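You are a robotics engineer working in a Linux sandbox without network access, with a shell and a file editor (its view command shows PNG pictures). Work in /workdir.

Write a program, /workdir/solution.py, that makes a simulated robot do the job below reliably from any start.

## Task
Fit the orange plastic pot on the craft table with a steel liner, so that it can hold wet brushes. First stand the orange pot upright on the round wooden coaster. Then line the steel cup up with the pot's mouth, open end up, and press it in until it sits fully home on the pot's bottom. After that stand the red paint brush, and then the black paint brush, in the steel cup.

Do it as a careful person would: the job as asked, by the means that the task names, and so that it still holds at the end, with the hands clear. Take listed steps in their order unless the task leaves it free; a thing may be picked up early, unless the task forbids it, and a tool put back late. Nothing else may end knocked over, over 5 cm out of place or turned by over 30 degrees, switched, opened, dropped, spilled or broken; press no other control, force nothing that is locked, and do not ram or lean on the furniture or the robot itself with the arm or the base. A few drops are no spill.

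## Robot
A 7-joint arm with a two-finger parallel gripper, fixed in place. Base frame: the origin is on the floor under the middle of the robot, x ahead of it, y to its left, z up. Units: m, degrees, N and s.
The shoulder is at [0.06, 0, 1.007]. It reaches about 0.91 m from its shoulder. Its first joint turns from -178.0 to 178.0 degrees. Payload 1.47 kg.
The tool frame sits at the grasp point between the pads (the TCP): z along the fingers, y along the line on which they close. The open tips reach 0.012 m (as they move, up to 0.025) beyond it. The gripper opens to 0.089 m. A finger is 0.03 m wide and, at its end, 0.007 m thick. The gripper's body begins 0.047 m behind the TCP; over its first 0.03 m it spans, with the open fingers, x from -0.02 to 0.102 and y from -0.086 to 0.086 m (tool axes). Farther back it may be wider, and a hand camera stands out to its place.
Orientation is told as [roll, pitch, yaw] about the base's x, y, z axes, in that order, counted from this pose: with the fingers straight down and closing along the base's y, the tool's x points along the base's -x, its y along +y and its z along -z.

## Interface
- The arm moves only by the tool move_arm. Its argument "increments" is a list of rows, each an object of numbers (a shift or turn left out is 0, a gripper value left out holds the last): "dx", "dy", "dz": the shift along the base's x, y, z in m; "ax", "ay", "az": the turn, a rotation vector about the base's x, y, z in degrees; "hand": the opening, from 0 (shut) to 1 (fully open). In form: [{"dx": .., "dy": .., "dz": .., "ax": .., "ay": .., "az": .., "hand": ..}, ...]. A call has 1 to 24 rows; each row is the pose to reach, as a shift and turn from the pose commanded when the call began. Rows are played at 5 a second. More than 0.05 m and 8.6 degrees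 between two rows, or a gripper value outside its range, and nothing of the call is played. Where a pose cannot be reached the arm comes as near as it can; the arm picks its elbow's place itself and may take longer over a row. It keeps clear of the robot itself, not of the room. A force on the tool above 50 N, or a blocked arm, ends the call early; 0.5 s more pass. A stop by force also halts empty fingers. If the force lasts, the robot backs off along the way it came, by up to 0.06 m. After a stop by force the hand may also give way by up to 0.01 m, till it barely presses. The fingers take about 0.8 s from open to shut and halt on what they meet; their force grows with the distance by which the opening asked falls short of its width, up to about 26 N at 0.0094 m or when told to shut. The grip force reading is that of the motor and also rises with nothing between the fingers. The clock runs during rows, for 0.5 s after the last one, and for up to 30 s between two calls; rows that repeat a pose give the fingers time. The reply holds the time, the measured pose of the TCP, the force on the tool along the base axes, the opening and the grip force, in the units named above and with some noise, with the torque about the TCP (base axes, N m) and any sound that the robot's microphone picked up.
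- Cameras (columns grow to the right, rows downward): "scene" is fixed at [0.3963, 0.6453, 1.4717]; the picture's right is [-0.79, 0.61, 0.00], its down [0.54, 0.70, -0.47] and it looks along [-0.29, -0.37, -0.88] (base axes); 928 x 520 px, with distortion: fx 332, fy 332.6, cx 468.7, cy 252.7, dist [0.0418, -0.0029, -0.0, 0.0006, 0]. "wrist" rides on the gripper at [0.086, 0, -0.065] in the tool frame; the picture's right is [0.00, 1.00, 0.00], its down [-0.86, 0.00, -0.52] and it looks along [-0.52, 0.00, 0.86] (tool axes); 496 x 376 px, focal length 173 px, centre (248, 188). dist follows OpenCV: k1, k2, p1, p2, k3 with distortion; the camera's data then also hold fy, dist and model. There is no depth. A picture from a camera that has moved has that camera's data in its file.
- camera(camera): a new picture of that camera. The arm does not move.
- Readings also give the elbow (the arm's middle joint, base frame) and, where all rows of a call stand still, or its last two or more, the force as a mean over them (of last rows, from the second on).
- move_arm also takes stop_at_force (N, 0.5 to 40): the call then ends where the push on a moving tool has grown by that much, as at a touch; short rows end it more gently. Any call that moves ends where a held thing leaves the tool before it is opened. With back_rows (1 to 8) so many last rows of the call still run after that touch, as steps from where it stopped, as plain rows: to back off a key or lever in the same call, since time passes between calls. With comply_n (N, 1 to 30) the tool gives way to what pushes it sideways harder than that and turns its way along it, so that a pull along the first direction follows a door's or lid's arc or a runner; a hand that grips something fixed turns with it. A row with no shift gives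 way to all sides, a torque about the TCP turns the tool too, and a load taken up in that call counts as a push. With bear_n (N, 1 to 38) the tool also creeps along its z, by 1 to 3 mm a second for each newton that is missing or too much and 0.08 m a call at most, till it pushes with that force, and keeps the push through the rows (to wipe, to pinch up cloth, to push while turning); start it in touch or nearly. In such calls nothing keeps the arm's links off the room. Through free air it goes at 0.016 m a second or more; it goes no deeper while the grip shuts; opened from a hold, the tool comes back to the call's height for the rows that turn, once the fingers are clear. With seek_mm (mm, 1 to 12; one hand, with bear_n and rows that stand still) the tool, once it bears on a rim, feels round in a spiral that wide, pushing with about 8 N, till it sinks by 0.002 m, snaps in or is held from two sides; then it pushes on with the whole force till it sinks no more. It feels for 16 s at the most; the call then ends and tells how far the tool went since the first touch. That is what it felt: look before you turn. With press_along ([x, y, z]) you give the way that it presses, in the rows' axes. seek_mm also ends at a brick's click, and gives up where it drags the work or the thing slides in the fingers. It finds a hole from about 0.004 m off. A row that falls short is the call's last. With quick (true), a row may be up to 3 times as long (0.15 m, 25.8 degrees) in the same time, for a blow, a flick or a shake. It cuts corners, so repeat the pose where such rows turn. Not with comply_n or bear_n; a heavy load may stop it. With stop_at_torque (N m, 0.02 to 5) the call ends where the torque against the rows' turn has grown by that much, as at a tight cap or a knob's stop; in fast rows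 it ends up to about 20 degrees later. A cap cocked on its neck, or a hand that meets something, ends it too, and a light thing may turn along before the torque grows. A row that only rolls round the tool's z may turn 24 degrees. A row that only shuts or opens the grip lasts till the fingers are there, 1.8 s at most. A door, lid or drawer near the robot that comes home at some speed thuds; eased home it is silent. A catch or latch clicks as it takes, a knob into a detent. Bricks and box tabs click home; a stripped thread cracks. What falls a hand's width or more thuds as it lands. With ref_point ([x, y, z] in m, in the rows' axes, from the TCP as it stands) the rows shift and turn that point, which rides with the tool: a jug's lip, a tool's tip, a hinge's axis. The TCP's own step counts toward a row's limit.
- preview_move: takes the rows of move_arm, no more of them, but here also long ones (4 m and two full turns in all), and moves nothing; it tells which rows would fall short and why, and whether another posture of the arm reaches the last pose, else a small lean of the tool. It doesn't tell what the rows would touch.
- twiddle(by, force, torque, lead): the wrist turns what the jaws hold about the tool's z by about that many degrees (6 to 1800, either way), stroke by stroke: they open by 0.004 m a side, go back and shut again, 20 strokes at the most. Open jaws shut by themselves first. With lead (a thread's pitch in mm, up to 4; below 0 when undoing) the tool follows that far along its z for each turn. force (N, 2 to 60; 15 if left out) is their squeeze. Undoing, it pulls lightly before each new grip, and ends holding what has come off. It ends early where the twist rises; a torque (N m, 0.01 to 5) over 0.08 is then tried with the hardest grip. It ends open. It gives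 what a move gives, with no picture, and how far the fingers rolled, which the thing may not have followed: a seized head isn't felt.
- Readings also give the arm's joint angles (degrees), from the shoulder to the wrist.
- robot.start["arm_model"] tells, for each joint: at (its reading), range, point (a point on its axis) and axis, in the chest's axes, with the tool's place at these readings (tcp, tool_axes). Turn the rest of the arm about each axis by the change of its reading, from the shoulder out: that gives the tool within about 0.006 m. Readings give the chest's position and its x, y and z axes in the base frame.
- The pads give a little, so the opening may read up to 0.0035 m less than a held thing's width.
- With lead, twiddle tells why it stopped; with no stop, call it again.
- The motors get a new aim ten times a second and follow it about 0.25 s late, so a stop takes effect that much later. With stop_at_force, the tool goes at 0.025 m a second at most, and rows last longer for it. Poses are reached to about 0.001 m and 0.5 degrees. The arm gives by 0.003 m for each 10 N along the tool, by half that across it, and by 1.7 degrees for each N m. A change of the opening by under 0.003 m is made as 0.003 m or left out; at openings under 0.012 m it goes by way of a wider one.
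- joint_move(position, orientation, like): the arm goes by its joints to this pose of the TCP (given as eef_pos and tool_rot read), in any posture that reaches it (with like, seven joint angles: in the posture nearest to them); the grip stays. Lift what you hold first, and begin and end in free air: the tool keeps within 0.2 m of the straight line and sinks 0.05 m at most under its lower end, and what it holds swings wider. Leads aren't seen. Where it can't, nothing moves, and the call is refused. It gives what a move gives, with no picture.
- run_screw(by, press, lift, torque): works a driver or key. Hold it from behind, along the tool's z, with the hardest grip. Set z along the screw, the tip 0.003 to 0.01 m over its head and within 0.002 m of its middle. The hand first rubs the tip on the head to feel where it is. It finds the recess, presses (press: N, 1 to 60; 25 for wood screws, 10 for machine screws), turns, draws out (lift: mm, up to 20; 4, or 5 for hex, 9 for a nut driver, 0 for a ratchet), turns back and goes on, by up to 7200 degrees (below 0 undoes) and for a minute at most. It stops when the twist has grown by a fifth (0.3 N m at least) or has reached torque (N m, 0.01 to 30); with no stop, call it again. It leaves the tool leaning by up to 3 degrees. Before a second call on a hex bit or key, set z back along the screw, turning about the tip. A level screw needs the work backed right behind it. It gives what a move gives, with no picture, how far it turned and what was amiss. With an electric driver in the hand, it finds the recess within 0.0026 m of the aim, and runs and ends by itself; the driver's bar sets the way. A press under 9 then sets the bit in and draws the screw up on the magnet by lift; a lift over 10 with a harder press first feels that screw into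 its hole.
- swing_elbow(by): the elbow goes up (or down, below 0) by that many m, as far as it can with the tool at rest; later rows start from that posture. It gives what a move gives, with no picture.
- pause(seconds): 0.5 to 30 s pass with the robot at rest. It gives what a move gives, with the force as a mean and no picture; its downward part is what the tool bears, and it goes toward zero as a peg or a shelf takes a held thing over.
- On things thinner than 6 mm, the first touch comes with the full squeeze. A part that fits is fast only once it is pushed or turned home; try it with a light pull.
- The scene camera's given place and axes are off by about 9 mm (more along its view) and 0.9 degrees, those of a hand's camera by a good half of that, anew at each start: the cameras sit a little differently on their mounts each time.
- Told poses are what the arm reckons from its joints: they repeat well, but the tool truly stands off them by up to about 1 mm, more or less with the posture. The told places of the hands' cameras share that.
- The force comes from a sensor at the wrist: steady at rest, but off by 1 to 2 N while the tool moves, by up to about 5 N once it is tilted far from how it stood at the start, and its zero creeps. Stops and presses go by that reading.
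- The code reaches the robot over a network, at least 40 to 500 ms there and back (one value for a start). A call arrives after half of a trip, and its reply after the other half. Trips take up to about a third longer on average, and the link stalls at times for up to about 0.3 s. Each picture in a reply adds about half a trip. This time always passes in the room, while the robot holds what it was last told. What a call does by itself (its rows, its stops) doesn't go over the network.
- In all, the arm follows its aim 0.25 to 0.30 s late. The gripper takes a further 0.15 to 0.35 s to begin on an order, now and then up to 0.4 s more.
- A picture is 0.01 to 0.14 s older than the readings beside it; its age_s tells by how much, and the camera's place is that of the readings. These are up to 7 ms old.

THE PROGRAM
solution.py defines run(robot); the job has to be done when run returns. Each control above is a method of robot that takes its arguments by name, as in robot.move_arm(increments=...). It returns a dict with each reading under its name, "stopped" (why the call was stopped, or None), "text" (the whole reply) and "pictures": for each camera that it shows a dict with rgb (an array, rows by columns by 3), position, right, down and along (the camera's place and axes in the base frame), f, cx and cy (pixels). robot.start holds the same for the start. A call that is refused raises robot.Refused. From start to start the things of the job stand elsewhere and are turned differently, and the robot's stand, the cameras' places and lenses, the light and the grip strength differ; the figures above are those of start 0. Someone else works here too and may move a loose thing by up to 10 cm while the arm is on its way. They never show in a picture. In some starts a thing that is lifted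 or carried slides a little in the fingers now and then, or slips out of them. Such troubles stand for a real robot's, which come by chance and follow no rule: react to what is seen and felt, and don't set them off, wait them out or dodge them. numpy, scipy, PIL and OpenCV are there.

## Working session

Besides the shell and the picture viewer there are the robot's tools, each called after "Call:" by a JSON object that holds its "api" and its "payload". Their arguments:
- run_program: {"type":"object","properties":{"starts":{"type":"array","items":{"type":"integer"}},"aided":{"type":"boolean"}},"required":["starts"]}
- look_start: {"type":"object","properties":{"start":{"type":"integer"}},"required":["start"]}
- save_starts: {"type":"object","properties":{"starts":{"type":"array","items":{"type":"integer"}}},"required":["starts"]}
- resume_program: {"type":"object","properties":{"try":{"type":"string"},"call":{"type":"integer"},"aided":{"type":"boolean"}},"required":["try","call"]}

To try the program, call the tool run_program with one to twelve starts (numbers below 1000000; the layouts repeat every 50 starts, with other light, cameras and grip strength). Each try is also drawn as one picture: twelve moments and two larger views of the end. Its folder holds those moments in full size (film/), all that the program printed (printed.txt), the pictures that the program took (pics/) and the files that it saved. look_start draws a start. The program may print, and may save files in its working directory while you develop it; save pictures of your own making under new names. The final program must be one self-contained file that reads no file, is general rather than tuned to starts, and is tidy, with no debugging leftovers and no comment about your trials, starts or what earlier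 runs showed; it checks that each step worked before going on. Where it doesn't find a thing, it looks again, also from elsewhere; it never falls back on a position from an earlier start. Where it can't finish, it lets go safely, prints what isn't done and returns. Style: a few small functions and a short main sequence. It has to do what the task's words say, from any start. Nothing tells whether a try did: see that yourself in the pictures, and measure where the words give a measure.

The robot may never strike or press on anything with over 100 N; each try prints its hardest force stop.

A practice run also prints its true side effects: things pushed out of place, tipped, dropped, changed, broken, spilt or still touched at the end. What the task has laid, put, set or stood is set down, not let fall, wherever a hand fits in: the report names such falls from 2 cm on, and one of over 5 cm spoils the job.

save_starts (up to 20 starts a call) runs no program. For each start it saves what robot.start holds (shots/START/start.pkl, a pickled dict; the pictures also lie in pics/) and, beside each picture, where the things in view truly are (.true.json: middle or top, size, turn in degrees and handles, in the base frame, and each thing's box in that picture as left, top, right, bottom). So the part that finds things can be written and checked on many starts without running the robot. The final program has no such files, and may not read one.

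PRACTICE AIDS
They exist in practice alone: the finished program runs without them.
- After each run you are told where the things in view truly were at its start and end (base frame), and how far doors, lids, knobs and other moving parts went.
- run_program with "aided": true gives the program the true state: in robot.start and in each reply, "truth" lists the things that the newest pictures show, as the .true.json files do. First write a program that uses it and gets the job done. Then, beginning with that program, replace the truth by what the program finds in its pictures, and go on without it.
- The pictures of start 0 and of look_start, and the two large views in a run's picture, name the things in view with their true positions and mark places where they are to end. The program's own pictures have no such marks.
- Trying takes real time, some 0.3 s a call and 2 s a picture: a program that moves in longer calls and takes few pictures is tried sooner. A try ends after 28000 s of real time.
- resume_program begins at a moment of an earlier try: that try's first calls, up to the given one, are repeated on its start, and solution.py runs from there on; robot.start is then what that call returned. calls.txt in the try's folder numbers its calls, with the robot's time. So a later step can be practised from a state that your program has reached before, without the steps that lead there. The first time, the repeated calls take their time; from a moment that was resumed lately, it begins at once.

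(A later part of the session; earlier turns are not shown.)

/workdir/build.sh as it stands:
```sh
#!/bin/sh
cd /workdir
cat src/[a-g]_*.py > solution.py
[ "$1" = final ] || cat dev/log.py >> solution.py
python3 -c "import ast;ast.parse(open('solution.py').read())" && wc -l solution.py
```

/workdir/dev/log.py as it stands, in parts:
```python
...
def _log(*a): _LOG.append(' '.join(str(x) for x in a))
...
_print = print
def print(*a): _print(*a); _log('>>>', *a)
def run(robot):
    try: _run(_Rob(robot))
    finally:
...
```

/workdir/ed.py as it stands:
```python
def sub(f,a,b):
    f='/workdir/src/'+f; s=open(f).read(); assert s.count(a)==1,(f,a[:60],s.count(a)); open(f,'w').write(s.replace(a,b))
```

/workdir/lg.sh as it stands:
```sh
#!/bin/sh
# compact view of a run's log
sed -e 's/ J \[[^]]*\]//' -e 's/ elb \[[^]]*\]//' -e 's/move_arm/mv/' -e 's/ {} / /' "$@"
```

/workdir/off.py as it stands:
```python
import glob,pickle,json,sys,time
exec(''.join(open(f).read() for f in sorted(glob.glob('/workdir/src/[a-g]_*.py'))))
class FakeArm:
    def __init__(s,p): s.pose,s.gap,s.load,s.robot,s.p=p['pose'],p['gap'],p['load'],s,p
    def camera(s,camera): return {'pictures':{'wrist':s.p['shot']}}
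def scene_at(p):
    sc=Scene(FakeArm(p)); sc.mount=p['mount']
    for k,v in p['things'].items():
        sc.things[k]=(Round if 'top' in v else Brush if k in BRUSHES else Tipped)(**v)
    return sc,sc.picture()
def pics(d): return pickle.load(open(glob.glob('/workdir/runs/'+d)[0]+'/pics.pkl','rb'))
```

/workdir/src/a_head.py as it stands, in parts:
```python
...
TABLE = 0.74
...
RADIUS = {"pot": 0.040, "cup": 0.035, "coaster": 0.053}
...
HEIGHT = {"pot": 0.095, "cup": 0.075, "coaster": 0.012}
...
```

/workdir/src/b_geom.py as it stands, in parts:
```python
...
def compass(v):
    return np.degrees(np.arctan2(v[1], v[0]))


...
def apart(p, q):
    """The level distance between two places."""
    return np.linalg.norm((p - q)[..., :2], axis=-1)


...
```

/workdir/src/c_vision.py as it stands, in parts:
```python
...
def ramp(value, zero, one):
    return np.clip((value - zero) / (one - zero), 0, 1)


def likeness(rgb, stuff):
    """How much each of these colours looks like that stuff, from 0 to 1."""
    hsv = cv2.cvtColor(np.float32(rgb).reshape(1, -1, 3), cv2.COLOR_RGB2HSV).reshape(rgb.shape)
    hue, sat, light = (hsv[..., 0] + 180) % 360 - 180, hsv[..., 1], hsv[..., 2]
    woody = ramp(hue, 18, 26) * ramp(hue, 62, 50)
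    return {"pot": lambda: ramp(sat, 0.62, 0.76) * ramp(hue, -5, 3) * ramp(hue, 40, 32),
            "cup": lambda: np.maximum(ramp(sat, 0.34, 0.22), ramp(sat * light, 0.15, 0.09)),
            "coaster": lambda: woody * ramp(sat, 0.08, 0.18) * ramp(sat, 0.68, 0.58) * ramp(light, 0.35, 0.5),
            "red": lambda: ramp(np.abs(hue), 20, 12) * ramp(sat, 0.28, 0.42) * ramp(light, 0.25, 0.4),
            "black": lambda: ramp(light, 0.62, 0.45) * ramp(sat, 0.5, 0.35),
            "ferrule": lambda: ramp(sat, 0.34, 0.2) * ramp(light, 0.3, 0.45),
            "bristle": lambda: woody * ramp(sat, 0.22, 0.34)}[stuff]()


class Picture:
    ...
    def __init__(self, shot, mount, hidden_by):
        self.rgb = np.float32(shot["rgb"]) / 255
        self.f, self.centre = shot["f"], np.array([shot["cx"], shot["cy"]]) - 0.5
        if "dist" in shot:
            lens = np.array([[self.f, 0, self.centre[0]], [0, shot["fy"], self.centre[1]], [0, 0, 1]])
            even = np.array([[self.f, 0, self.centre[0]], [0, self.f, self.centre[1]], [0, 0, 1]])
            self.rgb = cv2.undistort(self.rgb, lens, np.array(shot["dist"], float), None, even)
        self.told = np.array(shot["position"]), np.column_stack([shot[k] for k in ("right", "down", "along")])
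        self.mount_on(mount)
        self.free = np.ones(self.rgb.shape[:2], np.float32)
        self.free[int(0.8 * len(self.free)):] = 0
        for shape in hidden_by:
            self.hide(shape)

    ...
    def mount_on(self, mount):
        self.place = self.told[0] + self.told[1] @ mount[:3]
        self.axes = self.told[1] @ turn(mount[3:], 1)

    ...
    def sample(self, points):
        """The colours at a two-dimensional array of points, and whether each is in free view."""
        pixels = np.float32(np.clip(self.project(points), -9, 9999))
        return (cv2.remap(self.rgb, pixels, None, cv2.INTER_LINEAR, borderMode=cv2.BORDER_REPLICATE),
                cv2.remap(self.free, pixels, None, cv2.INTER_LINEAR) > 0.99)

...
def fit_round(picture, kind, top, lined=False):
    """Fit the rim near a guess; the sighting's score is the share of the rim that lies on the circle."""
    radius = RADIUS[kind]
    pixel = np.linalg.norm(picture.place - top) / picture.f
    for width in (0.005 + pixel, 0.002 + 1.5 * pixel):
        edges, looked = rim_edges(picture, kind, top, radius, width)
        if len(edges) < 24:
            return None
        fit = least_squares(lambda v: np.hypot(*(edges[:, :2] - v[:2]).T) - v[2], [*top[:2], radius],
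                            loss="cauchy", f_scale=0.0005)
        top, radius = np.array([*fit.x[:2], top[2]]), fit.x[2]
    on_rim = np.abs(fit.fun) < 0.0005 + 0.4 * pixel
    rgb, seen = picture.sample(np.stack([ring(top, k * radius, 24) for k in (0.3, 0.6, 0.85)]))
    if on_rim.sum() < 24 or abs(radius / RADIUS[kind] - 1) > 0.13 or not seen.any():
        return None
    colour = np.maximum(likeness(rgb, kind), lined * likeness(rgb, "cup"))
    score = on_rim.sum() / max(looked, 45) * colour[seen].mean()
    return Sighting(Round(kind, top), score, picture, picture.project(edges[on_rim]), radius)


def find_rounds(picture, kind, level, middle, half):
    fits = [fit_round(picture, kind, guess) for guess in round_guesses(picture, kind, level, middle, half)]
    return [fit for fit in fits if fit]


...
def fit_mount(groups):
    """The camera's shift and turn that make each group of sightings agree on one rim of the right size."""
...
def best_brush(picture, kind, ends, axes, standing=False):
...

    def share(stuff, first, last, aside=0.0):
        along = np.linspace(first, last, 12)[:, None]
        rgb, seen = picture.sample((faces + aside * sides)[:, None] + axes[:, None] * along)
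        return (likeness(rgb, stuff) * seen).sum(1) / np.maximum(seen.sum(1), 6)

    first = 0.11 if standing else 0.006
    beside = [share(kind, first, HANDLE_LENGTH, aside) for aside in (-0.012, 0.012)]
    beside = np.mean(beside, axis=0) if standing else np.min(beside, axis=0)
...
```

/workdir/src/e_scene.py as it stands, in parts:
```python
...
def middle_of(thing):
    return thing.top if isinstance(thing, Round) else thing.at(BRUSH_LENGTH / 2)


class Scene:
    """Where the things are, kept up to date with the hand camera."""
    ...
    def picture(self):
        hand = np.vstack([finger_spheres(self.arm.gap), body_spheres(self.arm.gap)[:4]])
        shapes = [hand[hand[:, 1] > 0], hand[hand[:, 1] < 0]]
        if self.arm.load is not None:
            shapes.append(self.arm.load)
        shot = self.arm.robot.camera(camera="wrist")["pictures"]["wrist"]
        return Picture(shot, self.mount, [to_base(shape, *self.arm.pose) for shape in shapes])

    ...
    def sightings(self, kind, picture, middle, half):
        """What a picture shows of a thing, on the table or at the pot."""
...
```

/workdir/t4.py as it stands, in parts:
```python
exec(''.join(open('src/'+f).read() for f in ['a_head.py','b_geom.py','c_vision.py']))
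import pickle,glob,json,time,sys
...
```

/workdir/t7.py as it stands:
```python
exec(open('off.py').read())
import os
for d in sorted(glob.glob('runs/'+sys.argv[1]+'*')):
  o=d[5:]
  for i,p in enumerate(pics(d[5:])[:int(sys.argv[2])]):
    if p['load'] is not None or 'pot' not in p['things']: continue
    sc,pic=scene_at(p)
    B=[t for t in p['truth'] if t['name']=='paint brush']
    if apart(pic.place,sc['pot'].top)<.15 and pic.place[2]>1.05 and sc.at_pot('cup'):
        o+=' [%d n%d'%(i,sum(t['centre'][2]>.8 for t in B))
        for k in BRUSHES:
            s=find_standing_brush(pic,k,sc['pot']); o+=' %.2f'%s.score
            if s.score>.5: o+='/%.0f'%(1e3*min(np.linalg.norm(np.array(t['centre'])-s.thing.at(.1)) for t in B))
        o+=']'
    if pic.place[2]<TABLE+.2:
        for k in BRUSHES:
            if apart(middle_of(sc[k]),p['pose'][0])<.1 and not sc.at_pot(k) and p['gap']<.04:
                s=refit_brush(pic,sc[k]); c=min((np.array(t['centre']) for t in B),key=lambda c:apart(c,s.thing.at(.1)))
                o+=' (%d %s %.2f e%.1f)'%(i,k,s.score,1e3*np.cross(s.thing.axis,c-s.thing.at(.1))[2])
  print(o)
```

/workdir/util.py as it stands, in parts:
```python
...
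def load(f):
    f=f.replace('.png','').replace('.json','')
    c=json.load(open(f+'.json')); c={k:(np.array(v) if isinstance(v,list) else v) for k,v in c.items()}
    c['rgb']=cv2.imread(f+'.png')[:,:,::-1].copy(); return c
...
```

```bash
cd /workdir && python3 - <<'E'
from ed import sub
sub('c_vision.py','''    def share(stuff, first, last, aside=0.0):
        along = np.linspace(first, last, 12)[:, None]
        rgb, seen = picture.sample((faces + aside * sides)[:, None] + axes[:, None] * along)
        return (likeness(rgb, stuff) * seen).sum(1) / np.maximum(seen.sum(1), 6)

    first = 0.11 if standing else 0.006
''','''    def colours(first, last, aside):
        along = np.linspace(first, last, 12)[:, None]
        return picture.sample((faces + aside * sides)[:, None] + axes[:, None] * along)

    def share(stuff, first, last, aside=0.0):
        rgb, seen = colours(first, last, aside)
        return (likeness(rgb * gain[:, None, None], stuff) * seen).sum(1) / np.maximum(seen.sum(1), 6)

    first = 0.11 if standing else 0.006
    ground = [np.median(colours(first, 0.17, aside)[0].max(2), axis=1) for aside in (-0.012, 0.012)]
    gain = 0.75 / np.maximum(np.max(ground, axis=0), 0.3)
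''')
sub('c_vision.py','''ramp(light, 0.62, 0.45) * ramp(sat, 0.5, 0.35)''','''ramp(light, 0.56, 0.42) * ramp(sat, 0.55, 0.4)''')
E
python3 t7.py 014 34; cat > t3.py <<'E'
exec(open('off.py').read())
names=['pot','coaster','cup','red','black']
for d in sorted(glob.glob('runs/008_*')):
    D=pickle.load(open(d+'/data.pkl','rb'))
    st=int(d.split('start')[1]); T=json.load(open(f'shots/{st}/pics/000_scene.true.json'))['things']
    true={n:np.array(t['centre']) for n,t in zip(names,T)}; yaw={n:t['yaw'] for n,t in zip(names,T)}
    def pics(m): return [scene_at(dict(pose=(x['p'],x['R']),gap=x['gap'],load=None,shot=x['pic'],mount=m,things={}))[1] for x in D]
    groups={n:[] for n in names[:3]}
    for k,pic in enumerate(pics(np.zeros(6))[:5]):
        for n in groups:
            for s in find_rounds(pic,n,TABLE+HEIGHT[n],pic.place,0.55):
                if s.score>.5 and apart(s.thing.top,true[n])<.025: groups[n].append(s)
    m,res=fit_mount([g for g in groups.values() if g])
    out='%2d res %.1f|'%(st,res)
    P=pics(m); P0=pics(np.zeros(6)); close=dict(pot=5,coaster=6,cup=7,red=8,black=9)
    for n in names:
        good=[];bad=[(0,)];err=None
        for k,pic in enumerate(P0[:3]+P[3:]):
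            sc=Scene(FakeArm(dict(pose=None,gap=0,load=None)))
            g=0
            for s in filter(None,sc.sightings(n,pic,pic.place,.55)):
                c=middle_of(s.thing)
                if apart(c,true[n])<.035:
                    g=max(g,s.score)
                    if k==close[n] and g==s.score: err=(apart(c,true[n])*1e3,(s.radius-RADIUS[n])*1e3 if n in HEIGHT else (compass(s.thing.axis)-yaw[n]+180)%360-180)
                else: bad.append((s.score,k,np.round(c[:2],2).tolist()))
            good.append(g)
        out+=' %s %.2f/%.2f/b%.2f%s e%s|'%(n[:3],max(good[:3]),good[close[n]],max(bad)[0],max(bad)[1:] if max(bad)[0]>.5 else '','%.1f,%.1f'%err if err else None)
    print(out)
E
python3 t3.py
```

```text
014_start0 [14 n0 0.00 0.00] (16 red 1.00 e0.3) [19 n1 1.00/8 0.00] [20 n1 0.76/6 0.08] [21 n1 1.00/5 0.02] [22 n1 1.00/5 0.01] [23 n1 1.00/6 0.00] [28 n1 1.00/7 0.00] [29 n1 0.72/6 0.03] [30 n1 1.00/5 0.02] [31 n1 1.00/4 0.01] [32 n1 1.00/6 0.00]
014_start2 [18 n0 0.00 0.00] (20 red 0.96 e-0.6) [23 n1 0.96/2 0.00] (25 black 1.00 e0.8) [26 n1 0.95/2 0.00] (28 black 1.00 e0.5) [29 n1 0.96/2 0.00] (32 black 1.00 e0.8) [33 n1 0.96/3 0.00]
014_start3
014_start4 [14 n0 0.00 0.00] (16 red 0.96 e-0.9) [19 n1 0.92/2 0.00] (21 black 0.92 e0.6) [22 n1 0.93/2 0.00] (24 black 0.92 e-0.2) [25 n1 0.94/2 0.00] (27 black 0.93 e-0.2) [28 n1 0.93/2 0.00] (30 black 0.92 e-0.1) [31 n1 0.95/2 0.00] (33 black 0.91 e-0.0)
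014_start5 [18 n0 0.00 0.00] (20 red 0.95 e-0.6) [23 n1 1.00/8 0.00] [24 n1 0.82/4 0.09] [25 n1 1.00/4 0.02] [26 n1 1.00/4 0.02] [27 n1 1.00/6 0.00] [30 n1 0.76/6 0.19] [31 n1 1.00/4 0.02] [32 n1 1.00/4 0.04] [33 n1 0.99/6 0.00]
014_start6
 0 res 1.4| pot 1.00/1.00/b0.00 e0.8,0.1| coa 0.98/0.94/b0.40 e0.7,-0.1| cup 1.00/1.00/b0.40 e1.3,-0.3| red 0.89/0.92/b0.16 e0.6,-0.2| bla 0.94/0.97/b0.34 e1.6,-0.2|
 1 res 1.4| pot 1.00/1.00/b0.00 e0.8,0.3| coa 0.98/0.87/b0.33 e1.1,0.3| cup 1.00/1.00/b0.49 e0.5,0.1| red 0.92/1.00/b0.11 e0.5,-0.0| bla 0.92/1.00/b0.44 e0.4,0.2|
11 res 1.7| pot 1.00/1.00/b0.00 e1.0,0.5| coa 1.00/1.00/b0.41 e2.3,0.3| cup 0.99/1.00/b0.40 e1.5,0.2| red 0.97/1.00/b0.16 e1.3,0.0| bla 1.00/1.00/b0.38 e0.9,0.3|
12 res 1.4| pot 0.67/1.00/b0.00 e0.8,0.4| coa 0.94/0.92/b0.36 e1.7,0.2| cup 1.00/0.87/b0.43 e0.8,0.7| red 1.00/1.00/b0.04 e0.8,0.1| bla 1.00/0.98/b0.38 e1.8,1.1|
15 res 1.5| pot 1.00/1.00/b0.00 e1.8,-0.1| coa 0.92/0.89/b0.36 e1.5,-0.1| cup 1.00/1.00/b0.47 e1.5,-0.2| red 1.00/0.99/b0.18 e2.4,0.1| bla 1.00/0.99/b0.37 e2.9,-0.1|
 2 res 1.7| pot 1.00/1.00/b0.00 e0.6,0.0| coa 0.98/0.93/b0.38 e1.0,-0.3| cup 1.00/0.96/b0.43 e1.6,0.1| red 0.97/0.97/b0.00 e1.5,0.3| bla 0.91/1.00/b0.42 e1.4,0.1|
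22 res 1.6| pot 1.00/1.00/b0.00 e0.9,-0.0| coa 0.96/0.94/b0.41 e1.5,-0.0| cup 1.00/1.00/b0.83(1, [0.84, 0.47]) e1.0,0.0| red 1.00/1.00/b0.30 e1.4,-0.1| bla 0.92/1.00/b0.49 e0.7,-1.0|
24 res 1.4| pot 1.00/1.00/b0.00 e0.1,0.1| coa 0.98/0.91/b0.42 e2.1,0.1| cup 1.00/1.00/b0.44 e1.5,-0.1| red 0.94/1.00/b0.26 e1.4,-0.2| bla 0.84/1.00/b0.41 e1.7,0.3|
27 res 1.7| pot 1.00/1.00/b0.00 e1.1,0.6| coa 1.00/0.93/b0.37 e0.6,0.3| cup 0.94/0.90/b0.36 e0.7,0.7| red 0.93/0.99/b0.09 e1.0,-0.2| bla 0.99/0.93/b0.38 e1.7,0.0|
 3 res 1.7| pot 1.00/1.00/b0.00 e1.4,0.2| coa 0.98/0.96/b0.38 e2.4,0.4| cup 1.00/1.00/b0.42 e1.6,0.0| red 1.00/1.00/b0.12 e2.4,0.8| bla 1.00/1.00/b0.32 e1.6,0.0|
 8 res 1.5| pot 1.00/1.00/b0.00 e0.9,0.1| coa 0.98/0.92/b0.36 e1.4,0.2| cup 1.00/0.86/b0.53(9, [0.27, 0.88]) e0.8,0.3| red 1.00/1.00/b0.01 e0.0,0.2| bla 1.00/1.00/b0.59(8, [0.94, 0.35]) e1.3,0.0|
 9 res 1.5| pot 1.00/1.00/b0.00 e0.9,0.1| coa 0.93/0.92/b0.33 e1.0,0.2| cup 1.00/1.00/b0.48 e0.5,-0.3| red 1.00/1.00/b0.16 e1.1,0.3| bla 0.92/1.00/b0.33 e0.2,-0.4|
```

```bash
cd /workdir && python3 - <<'E'
from ed import sub
sub('c_vision.py','''    if on_rim.sum() < 24 or abs(radius / RADIUS[kind] - 1) > 0.13 or not seen.any():''','''    if on_rim.sum() < 24 or abs(radius / RADIUS[kind] - 1) > picture.size_slack or not seen.any():''')
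sub('c_vision.py','''        self.mount_on(mount)
        self.free''','''        self.mount_on(mount)
        self.size_slack = 0.07 if mount.any() else 0.13
        self.free''')
s=open('dev/log.py').read()
s=s.replace("def print(*a): _print(*a); _log('>>>', *a)","def print(*a):\n    if a[0][0].isupper(): _print(*a)\n    _log('>>>', *a)")
open('dev/log.py','w').write(s)
E
./build.sh
```

```text
1131 solution.py
```

Call:
{"api": "run_program", "payload": {"starts": [3,5,6,7,8,9,12,24], "aided": true}}

```text
start 3: the program ran to its end; ended at 191 s after 123 calls; force stops 0; side effects: none; picture: runs/015_start3/film.png
truly, at the start (base frame, m): pencil cup middle [0.185, 0.782, 0.788], turned -72.0 degrees; wooden coaster middle [0.521, 0.598, 0.746], turned 13.0 degrees; steel cup middle [0.733, 0.402, 0.778], turned 121.0 degrees; paint brush middle [0.606, 0.216, 0.745], turned -6.0 degrees; paint brush middle [0.422, 0.692, 0.745], turned 65.0 degrees
truly, at the end (base frame, m): pencil cup middle [0.521, 0.598, 0.8], turned -101.0 degrees; wooden coaster middle [0.521, 0.598, 0.746], turned 13.0 degrees; steel cup middle [0.52, 0.599, 0.794], turned 154.0 degrees; paint brush middle [0.537, 0.625, 0.849], turned 56.0 degrees; paint brush middle [0.422, 0.692, 0.745], turned 65.0 degrees
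truly, parts that move: glue gun stand switch turns from -12 (shut) to 12 (open) degrees: -12 at the start, -12 to -12 on the way, -12 at the end; seal press ram slides from 0 (shut) to 60 (open) mm: 0 at the start, 0 to 0 on the way, 0 at the end; seal press die slides from 0 (shut) to 24 (open) mm: -0 at the start, -0 to -0 on the way, -0 at the end; seal press lever turns from 0 (shut) to 34 (open) degrees: -0 at the start, -0 to -0 on the way, -0 at the end
Trying to stand the red brush in the cup: it slipped out of the fingers.
Trying to stand the black brush in the cup: the black brush is out of reach.
Trying to stand the black brush in the cup: the black brush is out of reach.
Trying to stand the black brush in the cup: the black brush is out of reach.
Trying to stand the black brush in the cup: the black brush is out of reach.
Trying to stand the black brush in the cup: the black brush is out of reach.
Not done: stand the black brush in the cup.

start 5: the program ran to its end; ended at 292 s after 156 calls; force stops 0; side effects: none; picture: runs/015_start5/film.png
truly, at the start (base frame, m): pencil cup middle [0.064, 0.711, 0.788], turned 37.0 degrees; wooden coaster middle [0.363, 0.538, 0.746], turned 66.0 degrees; steel cup middle [0.598, 0.304, 0.778], turned 79.0 degrees; paint brush middle [0.348, 0.28, 0.745], turned 136.0 degrees; paint brush middle [0.145, 0.644, 0.745], turned 54.0 degrees
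truly, at the end (base frame, m): pencil cup middle [0.364, 0.537, 0.8], turned 8.0 degrees; wooden coaster middle [0.363, 0.538, 0.746], turned 66.0 degrees; steel cup middle [0.364, 0.536, 0.794], turned 114.0 degrees; paint brush middle [0.38, 0.564, 0.859], turned 62.0 degrees; paint brush middle [0.337, 0.551, 0.859], turned 148.0 degrees; award card middle [0.552, 0.636, 0.742], turned -41.0 degrees; award card middle [0.552, 0.636, 0.741], turned -43.0 degrees; award card middle [0.552, 0.636, 0.74], turned -45.0 degrees; wooden door plaque middle [0.709, 0.493, 0.746], turned 137.0 degrees
truly, parts that move: glue gun stand switch turns from -12 (shut) to 12 (open) degrees: -12 at the start, -12 to -12 on the way, -12 at the end; glue gun trigger slides from 0 (shut) to 12 (open) mm: -0 at the start, -0 to -0 on the way, -0 at the end
Trying to stand the black brush in the cup: it slipped out of the fingers.
Trying to stand the black brush in the cup: the black brush did not go into the cup.
Done.

start 6: the program ran to its end; ended at 381 s after 247 calls; force stops 0; side effects: steel cup tipped; steel cup was not pressed home; picture: runs/015_start6/film.png
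truly, at the start (base frame, m): pencil cup middle [0.368, 0.387, 0.788], turned 43.0 degrees; wooden coaster middle [0.267, 0.619, 0.746], turned -47.0 degrees; steel cup middle [0.654, 0.336, 0.778], turned 85.0 degrees; paint brush middle [0.496, 0.264, 0.745], turned -25.0 degrees; paint brush middle [0.433, 0.619, 0.745], turned -63.0 degrees
truly, at the end (base frame, m): pencil cup middle [0.267, 0.621, 0.8], turned 63.0 degrees; wooden coaster middle [0.267, 0.619, 0.746], turned -47.0 degrees; steel cup middle [0.451, 0.45, 0.772], turned 85.0 degrees; paint brush middle [0.496, 0.264, 0.745], turned -25.0 degrees; paint brush middle [0.433, 0.619, 0.745], turned -63.0 degrees
Trying to press the cup into the pot: it slipped out of the fingers.
Trying to press the cup into the pot: the steel cup is not to be found.
Trying to press the cup into the pot: the steel cup is not to be found.
Trying to press the cup into the pot: the steel cup is not to be found.
Trying to press the cup into the pot: the steel cup is not to be found.
Trying to press the cup into the pot: the steel cup is not to be found.
Trying to press the cup into the pot: the steel cup is not to be found.
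Trying to press the cup into the pot: the steel cup is not to be found.
Not done: press the cup into the pot; stand the red brush in the cup; stand the black brush in the cup.

start 7: the program ran to its end; ended at 229 s after 146 calls; force stops 0; side effects: none; picture: runs/015_start7/film.png
truly, at the start (base frame, m): pencil cup middle [0.278, 0.745, 0.788], turned -85.0 degrees; wooden coaster middle [0.446, 0.535, 0.746], turned -139.0 degrees; steel cup middle [0.486, 0.371, 0.778], turned 175.0 degrees; paint brush middle [0.576, 0.268, 0.745], turned -157.0 degrees; paint brush middle [0.088, 0.651, 0.745], turned 113.0 degrees
truly, at the end (base frame, m): pencil cup middle [0.448, 0.533, 0.8], turned -104.0 degrees; wooden coaster middle [0.446, 0.535, 0.746], turned -138.0 degrees; steel cup middle [0.449, 0.532, 0.794], turned 177.0 degrees; paint brush middle [0.436, 0.561, 0.848], turned 107.0 degrees; paint brush middle [0.479, 0.546, 0.855], turned 20.0 degrees; wooden door plaque middle [0.71, 0.563, 0.746], turned 137.0 degrees; ink pad middle [0.823, 0.45, 0.747], turned 135.0 degrees; blunt pencil middle [0.844, 0.287, 0.744], turned 131.0 degrees
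truly, parts that move: glue gun stand switch turns from -12 (shut) to 12 (open) degrees: -12 at the start, -12 to -12 on the way, -12 at the end; glue gun trigger slides from 0 (shut) to 12 (open) mm: -0 at the start, -0 to -0 on the way, -0 at the end
Trying to press the cup into the pot: it slipped out of the fingers.
Trying to stand the red brush in the cup: it slipped out of the fingers.
Done.

start 8: the program ran to its end; ended at 351 s after 185 calls; force stops 0; side effects: none; picture: runs/015_start8/film.png
truly, at the start (base frame, m): pencil cup middle [0.329, 0.647, 0.788], turned -75.0 degrees; wooden coaster middle [0.512, 0.622, 0.746], turned 20.0 degrees; steel cup middle [0.494, 0.333, 0.778], turned -44.0 degrees; paint brush middle [0.679, 0.404, 0.745], turned -170.0 degrees; paint brush middle [0.139, 0.743, 0.745], turned 43.0 degrees
truly, at the end (base frame, m): pencil cup middle [0.516, 0.624, 0.8], turned -97.0 degrees; wooden coaster middle [0.512, 0.622, 0.746], turned 20.0 degrees; steel cup middle [0.517, 0.625, 0.794], turned 107.0 degrees; paint brush middle [0.54, 0.605, 0.859], turned -36.0 degrees; paint brush middle [0.139, 0.743, 0.745], turned 43.0 degrees; award card middle [0.622, 0.707, 0.742], turned -41.0 degrees; award card middle [0.622, 0.707, 0.741], turned -43.0 degrees; wooden door plaque middle [0.761, 0.583, 0.746], turned 137.0 degrees; glue gun stand switch middle [0.585, 0.918, 0.771], turned to -12.0 degrees (shut -12.0, open 12.0); red paint pot middle [0.867, 0.66, 0.763], turned 135.0 degrees; ink pad middle [0.874, 0.47, 0.747], turned 135.0 degrees
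truly, parts that move: glue gun stand switch turns from -12 (shut) to 12 (open) degrees: -12 at the start, -12 to -12 on the way, -12 at the end; seal press ram slides from 0 (shut) to 60 (open) mm: 0 at the start, 0 to 0 on the way, 0 at the end; seal press lever turns from 0 (shut) to 34 (open) degrees: -0 at the start, -0 to -0 on the way, -0 at the end; seal press die slides from 0 (shut) to 24 (open) mm: -0 at the start, -0 to -0 on the way, -0 at the end
Trying to stand the pot on the coaster: the orange pot is no longer in its place.
Trying to press the cup into the pot: it slipped out of the fingers.
Trying to stand the red brush in the cup: it slipped out of the fingers.
Trying to stand the red brush in the cup: it slipped out of the fingers.
Trying to stand the red brush in the cup: it slipped out of the fingers.
Trying to stand the red brush in the cup: it slipped out of the fingers.
Not done: stand the red brush in the cup; stand the black brush in the cup.

start 9: the program ran to its end; ended at 223 s after 137 calls; force stops 0; side effects: none; picture: runs/015_start9/film.png
truly, at the start (base frame, m): pencil cup middle [0.317, 0.692, 0.788], turned -129.0 degrees; wooden coaster middle [0.477, 0.635, 0.746], turned -22.0 degrees; steel cup middle [0.788, 0.323, 0.778], turned -8.0 degrees; paint brush middle [0.631, 0.437, 0.745], turned 70.0 degrees; paint brush middle [0.116, 0.748, 0.745], turned -115.0 degrees
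truly, at the end (base frame, m): pencil cup middle [0.474, 0.643, 0.8], turned -142.0 degrees; wooden coaster middle [0.477, 0.635, 0.746], turned -22.0 degrees; steel cup middle [0.474, 0.643, 0.794], turned 27.0 degrees; paint brush middle [0.488, 0.67, 0.849], turned 60.0 degrees; paint brush middle [0.499, 0.625, 0.859], turned -29.0 degrees; award card middle [0.622, 0.707, 0.742], turned -41.0 degrees; award card middle [0.622, 0.707, 0.741], turned -43.0 degrees; award card middle [0.622, 0.707, 0.74], turned -45.0 degrees
truly, parts that move: glue gun stand switch turns from -12 (shut) to 12 (open) degrees: -12 at the start, -12 to -12 on the way, -12 at the end; glue gun trigger slides from 0 (shut) to 12 (open) mm: -0 at the start, -0 to -0 on the way, -0 at the end; seal press die slides from 0 (shut) to 24 (open) mm: -0 at the start, -0 to -0 on the way, -0 at the end; shavings drawer slides from 0 (shut) to 60 (open) mm: 0 at the start, 0 to 0 on the way, 0 at the end; sharpener crank turns from 0 (shut) to 360 (open) degrees: -0 at the start, -0 to -0 on the way, -0 at the end; seal press ram slides from 0 (shut) to 60 (open) mm: 0 at the start, 0 to 0 on the way, 0 at the end; seal press lever turns from 0 (shut) to 34 (open) degrees: -0 at the start, -0 to -0 on the way, -0 at the end
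Trying to stand the pot on the coaster: the orange pot has been moved.
Trying to press the cup into the pot: the cup does not sit on the pot's bottom.
Done.

start 12: the program ran to its end; ended at 203 s after 119 calls; force stops 0; side effects: none; picture: runs/015_start12/film.png
truly, at the start (base frame, m): pencil cup middle [0.271, 0.815, 0.788], turned -99.0 degrees; wooden coaster middle [0.549, 0.436, 0.746], turned 144.0 degrees; steel cup middle [0.576, 0.235, 0.778], turned 55.0 degrees; paint brush middle [0.434, 0.38, 0.745], turned 136.0 degrees; paint brush middle [0.21, 0.617, 0.745], turned 160.0 degrees
truly, at the end (base frame, m): pencil cup middle [0.551, 0.437, 0.8], turned -138.0 degrees; wooden coaster middle [0.549, 0.436, 0.746], turned 144.0 degrees; steel cup middle [0.549, 0.436, 0.794], turned 68.0 degrees; paint brush middle [0.579, 0.448, 0.848], turned 32.0 degrees; paint brush middle [0.542, 0.468, 0.854], turned 107.0 degrees
truly, parts that move: glue gun stand switch turns from -12 (shut) to 12 (open) degrees: -12 at the start, -12 to -12 on the way, -12 at the end; badge die carriage slides from 0 (shut) to 90 (open) mm: 90 at the start, 90 to 90 on the way, 90 at the end; badge press lever turns from 0 (shut) to 47 (open) degrees: -0 at the start, -0 to -0 on the way, -0 at the end; badge press ram slides from 0 (shut) to 50 (open) mm: 0 at the start, 0 to 0 on the way, 0 at the end; glue gun trigger slides from 0 (shut) to 12 (open) mm: -0 at the start, -0 to -0 on the way, -0 at the end
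Trying to stand the pot on the coaster: the orange pot has been moved.
Done.

start 24: the program ran to its end; ended at 187 s after 117 calls; force stops 0; side effects: none; picture: runs/015_start24/film.png
truly, at the start (base frame, m): pencil cup middle [0.125, 0.685, 0.788], turned 128.0 degrees; wooden coaster middle [0.335, 0.564, 0.746], turned 52.0 degrees; steel cup middle [0.593, 0.433, 0.778], turned -145.0 degrees; paint brush middle [0.629, 0.272, 0.745], turned -6.0 degrees; paint brush middle [0.205, 0.823, 0.745], turned 144.0 degrees
truly, at the end (base frame, m): pencil cup middle [0.336, 0.568, 0.8], turned 107.0 degrees; wooden coaster middle [0.335, 0.564, 0.746], turned 52.0 degrees; steel cup middle [0.335, 0.568, 0.794], turned -116.0 degrees; paint brush middle [0.351, 0.594, 0.849], turned 65.0 degrees; paint brush middle [0.205, 0.823, 0.745], turned 144.0 degrees
Trying to press the cup into the pot: the steel cup has been moved.
Trying to stand the black brush in the cup: the black brush is out of reach.
Trying to stand the black brush in the cup: the black brush is out of reach.
Trying to stand the black brush in the cup: the black brush is out of reach.
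Trying to stand the black brush in the cup: the black brush is out of reach.
Trying to stand the black brush in the cup: the black brush is out of reach.
Not done: stand the black brush in the cup.
```

```bash
cd /workdir && for s in 3 5 6 7 8; do echo "== $s"; grep -B5 'slipped' runs/015_start$s/log.txt | ./lg.sh | sed -e 's/; the commanded pose.*measured one//' -e 's/the force on the tool changed.*/FORCE/' -e 's/stopped in //' | grep -v -e spot -e '^--' | cut -c1-150; done; echo; grep -h 'near hand' runs/015_start*/log.txt | awk '{$1="";$2="";print}' | head -70 | paste - - -
```

```text
== 3
66 mv 3 t 105.1 [0.6462, 0.2118, 0.7854] gap 0.0283 F [0.1, -0.4, -0.1]  
67 mv 1 t 105.9 [0.6462, 0.212, 0.7856] gap 0.0283 F [0.1, -0.3, -0.1]  
68 mv 12 {'stop_at_force': 3} t 108.9 [0.6441, 0.2122, 0.7671] gap 0.0283 F [-0.2, -0.4, 0.4] row 12: FORCE
69 mv 1 t 110.3 [0.6443, 0.2121, 0.7675] gap 0.0112 F [0.5, -0.6, 0.8]  
70 mv 5 t 111.6 [0.6441, 0.2121, 0.7973] gap 0.0 F [-0.2, -0.4, 0.1] row 5: the held thing left the tool 
>>> Trying to stand the red brush in the cup: it slipped out of the fingers.
== 5
94 PICTURE 21
     near hand paint brush [-0.0331  0.0002  0.0313] tilt 26
95 preview every row is in reach
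>>> black (0.135, 10, 5, 180) [  9.   7. -26.] [  6. -78.  16.]
96 mv 22 t 182.6 [0.2603, 0.6022, 0.8961] gap 0.0 F [1.6, -1.3, -0.5] row 10: the held thing left the tool 
>>> Trying to stand the black brush in the cup: it slipped out of the fingers.
== 6
39 mv 3 t 62.6 [0.6537, 0.3355, 0.8461] gap 0.0888 F [0.5, 0.3, 0.3]  
40 mv 6 {'stop_at_force': 3} t 64.5 [0.6535, 0.3356, 0.8212] gap 0.0888 F [0.3, -0.1, 0.4]  
41 mv 1 t 66.5 [0.6536, 0.3356, 0.8216] gap 0.0688 F [0.3, -0.2, 0.5]  
42 mv 4 t 68.0 [0.6542, 0.3354, 0.8414] gap 0.0688 F [-0.1, 0.0, -0.5]  
43 mv 24 t 71.3 [0.4916, 0.4713, 0.85] gap 0.0436 F [0.0, -0.4, 0.2] row 13: the held thing left the tool 
>>> Trying to press the cup into the pot: it slipped out of the fingers.
== 7
37 mv 3 t 54.5 [0.4869, 0.3696, 0.8455] gap 0.089 F [0.0, 0.0, 0.5]  
38 mv 6 {'stop_at_force': 3} t 56.3 [0.4871, 0.3704, 0.8216] gap 0.089 F [-0.1, 0.2, 0.3]  
39 mv 1 t 58.3 [0.4871, 0.3709, 0.8218] gap 0.0691 F [0.2, -0.1, 0.3]  
40 mv 4 t 59.9 [0.4867, 0.3712, 0.8416] gap 0.0579 F [-0.1, 0.5, 0.3] row 4: the held thing left the tool 
>>> Trying to press the cup into the pot: it slipped out of the fingers.
87 PICTURE 20
     near hand paint brush [ 0.029  -0.0001  0.0451] tilt 0
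88 preview every row is in reach
>>> red (0.135, 30, 0, 0) [ -2. -30.  -4.] [  28.  -40. -139.]
89 mv 24 t 135.6 [0.5292, 0.2872, 0.7995] gap 0.0 F [-0.3, 0.2, 0.3] row 5: the held thing left the tool 
>>> Trying to stand the red brush in the cup: it slipped out of the fingers.
== 8
47 mv 3 t 85.1 [0.482, 0.3234, 0.8432] gap 0.0883 F [0.8, -0.4, -0.3]  
48 mv 6 {'stop_at_force': 3} t 87.3 [0.4891, 0.3289, 0.8203] gap 0.0883 F [0.7, -0.4, -0.3]  
49 mv 1 t 89.4 [0.4891, 0.3288, 0.8207] gap 0.0688 F [0.7, -0.5, -0.2]  
50 mv 4 t 91.2 [0.4886, 0.3288, 0.84] gap 0.0688 F [0.8, -0.4, -0.9]  
51 mv 19 t 93.4 [0.4938, 0.381, 0.8504] gap 0.0 F [0.6, -0.3, 0.1] row 5: the held thing left the tool 
>>> Trying to press the cup into the pot: it slipped out of the fingers.
96 PICTURE 23
     near hand paint brush [ 0.0306 -0.0004  0.0448] tilt 0
97 preview every row is in reach
>>> red (0.135, 30, 0, 0) [-12. -27. -24.] [  28.  -40. -139.]
98 mv 24 t 184.0 [0.6183, 0.4356, 0.8096] gap 0.0 F [1.0, -0.6, -0.1] row 5: the held thing left the tool 
>>> Trying to stand the red brush in the cup: it slipped out of the fingers.
111 mv 3 t 207.8 [0.6225, 0.4288, 0.7866] gap 0.0281 F [1.0, -0.3, -0.5]  
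112 mv 1 t 209.0 [0.6225, 0.4287, 0.7867] gap 0.0281 F [0.9, -0.3, -0.4]  
113 mv 13 {'stop_at_force': 3} t 212.4 [0.6288, 0.4282, 0.7684] gap 0.0281 F [0.8, -0.6, 0.0] row 12: FORCE
114 mv 1 t 214.1 [0.6287, 0.4284, 0.7686] gap 0.0124 F [0.7, -0.4, -0.2]  
115 mv 5 t 215.9 [0.6287, 0.4282, 0.7987] gap 0.0 F [1.1, -0.3, -0.6] row 5: the held thing left the tool 
>>> Trying to stand the red brush in the cup: it slipped out of the fingers.
133 PICTURE 30
     near hand paint brush [-0.0311  0.0008  0.036 ] tilt 120
134 preview every row is in reach
>>> red (0.135, 20, 0, 180) [-10. -17. 149.] [  0. -58.  -0.]
135 mv 24 t 255.4 [0.6136, 0.4669, 0.7942] gap 0.0 F [0.7, -0.6, -0.6] row 6: the held thing left the tool 
>>> Trying to stand the red brush in the cup: it slipped out of the fingers.
153 PICTURE 34
     near hand paint brush [-0.0329  0.0005  0.037 ] tilt 0
154 preview every row is in reach
>>> red (0.135, 20, 0, 180) [-14. -15. 137.] [  0. -58.  -0.]
155 mv 24 t 294.2 [0.591, 0.5166, 0.868] gap 0.0 F [1.5, -0.4, -0.7] row 12: the held thing left the tool 
>>> Trying to stand the red brush in the cup: it slipped out of the fingers.

  pencil cup [-0.011 -0.0003 0.0297] tilt 0	  steel cup [ 0.0009 -0.0004 0.0444] tilt 0	  paint brush [-0.0306 0. 0.0368] tilt 0
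  paint brush [-0.0308 -0. 0.0362] tilt 78	  paint brush [-0.0318 -0.0005 0.0362] tilt 1	  paint brush [-0.0311 0.0001 0.0361] tilt 84
  pencil cup [-0.0006 -0.0005 0.0361] tilt 0	  steel cup [-0.0089 0.0004 0.0423] tilt 0	  paint brush [-0.035 0.0003 0.0195] tilt 0
  paint brush [-0.0352 -0.0001 0.0191] tilt 78	  pencil cup [-0.007 0.0005 0.0341] tilt 1	  steel cup [-0.0088 -0.0005 0.0429] tilt 1
  paint brush [-0.0338 0.0001 0.0295] tilt 27	  paint brush [-0.0336 0.0003 0.0292] tilt 79	  pencil cup [-0.0015 -0.001 0.0353] tilt 0
  steel cup [-0.0006 -0.0003 0.044 ] tilt 0	  paint brush [-0.0329 -0.0002 0.0369] tilt 0	  paint brush [-0.0325 -0.0009 0.0369] tilt 79
  paint brush [-0.0331 0.0002 0.0313] tilt 26	  paint brush [-0.0338 -0.0005 0.0238] tilt 10	  paint brush [-0.0343 -0.0004 0.0241] tilt 91
  paint brush [-0.0343 0.0002 0.0193] tilt 0	  paint brush [-0.0347 0.0001 0.0196] tilt 80	  pencil cup [ 0.0018 -0.0001 0.0348] tilt 0
  pencil cup [-0.0055 -0.0001 0.0341] tilt 0	  steel cup [-0.001 0.0005 0.0445] tilt 1	  paint brush [ 0.029 -0.0001 0.0451] tilt 0
  paint brush [0.029 0.0006 0.0449] tilt 0	  paint brush [0.0291 0.0001 0.0448] tilt 78	  paint brush [-0.0343 -0.0003 0.0198] tilt 0
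  paint brush [-0.0338 -0.0002 0.0197] tilt 82	  pencil cup [-0.0058 0.0001 0.0344] tilt 1	  steel cup [-0.0061 0.0008 0.0402] tilt 2
  paint brush [ 0.0306 -0.0004 0.0448] tilt 0	  paint brush [-0.0311 0.0008 0.036 ] tilt 120	  paint brush [-0.0329 0.0005 0.037 ] tilt 0
  paint brush [0.0331 0.0001 0.0298] tilt 20	  paint brush [0.0335 0.0003 0.03 ] tilt 90	  pencil cup [-0.0081 0.0008 0.0337] tilt 0
  steel cup [-0.0101 0.0002 0.0422] tilt 0	  paint brush [-0.0332 0.0006 0.0157] tilt 34	  paint brush [-0.0342 0.0004 0.0157] tilt 73
  paint brush [ 0.03 -0.0002 0.0447] tilt 0	  paint brush [ 0.0297 -0.0006 0.0446] tilt 84	
```

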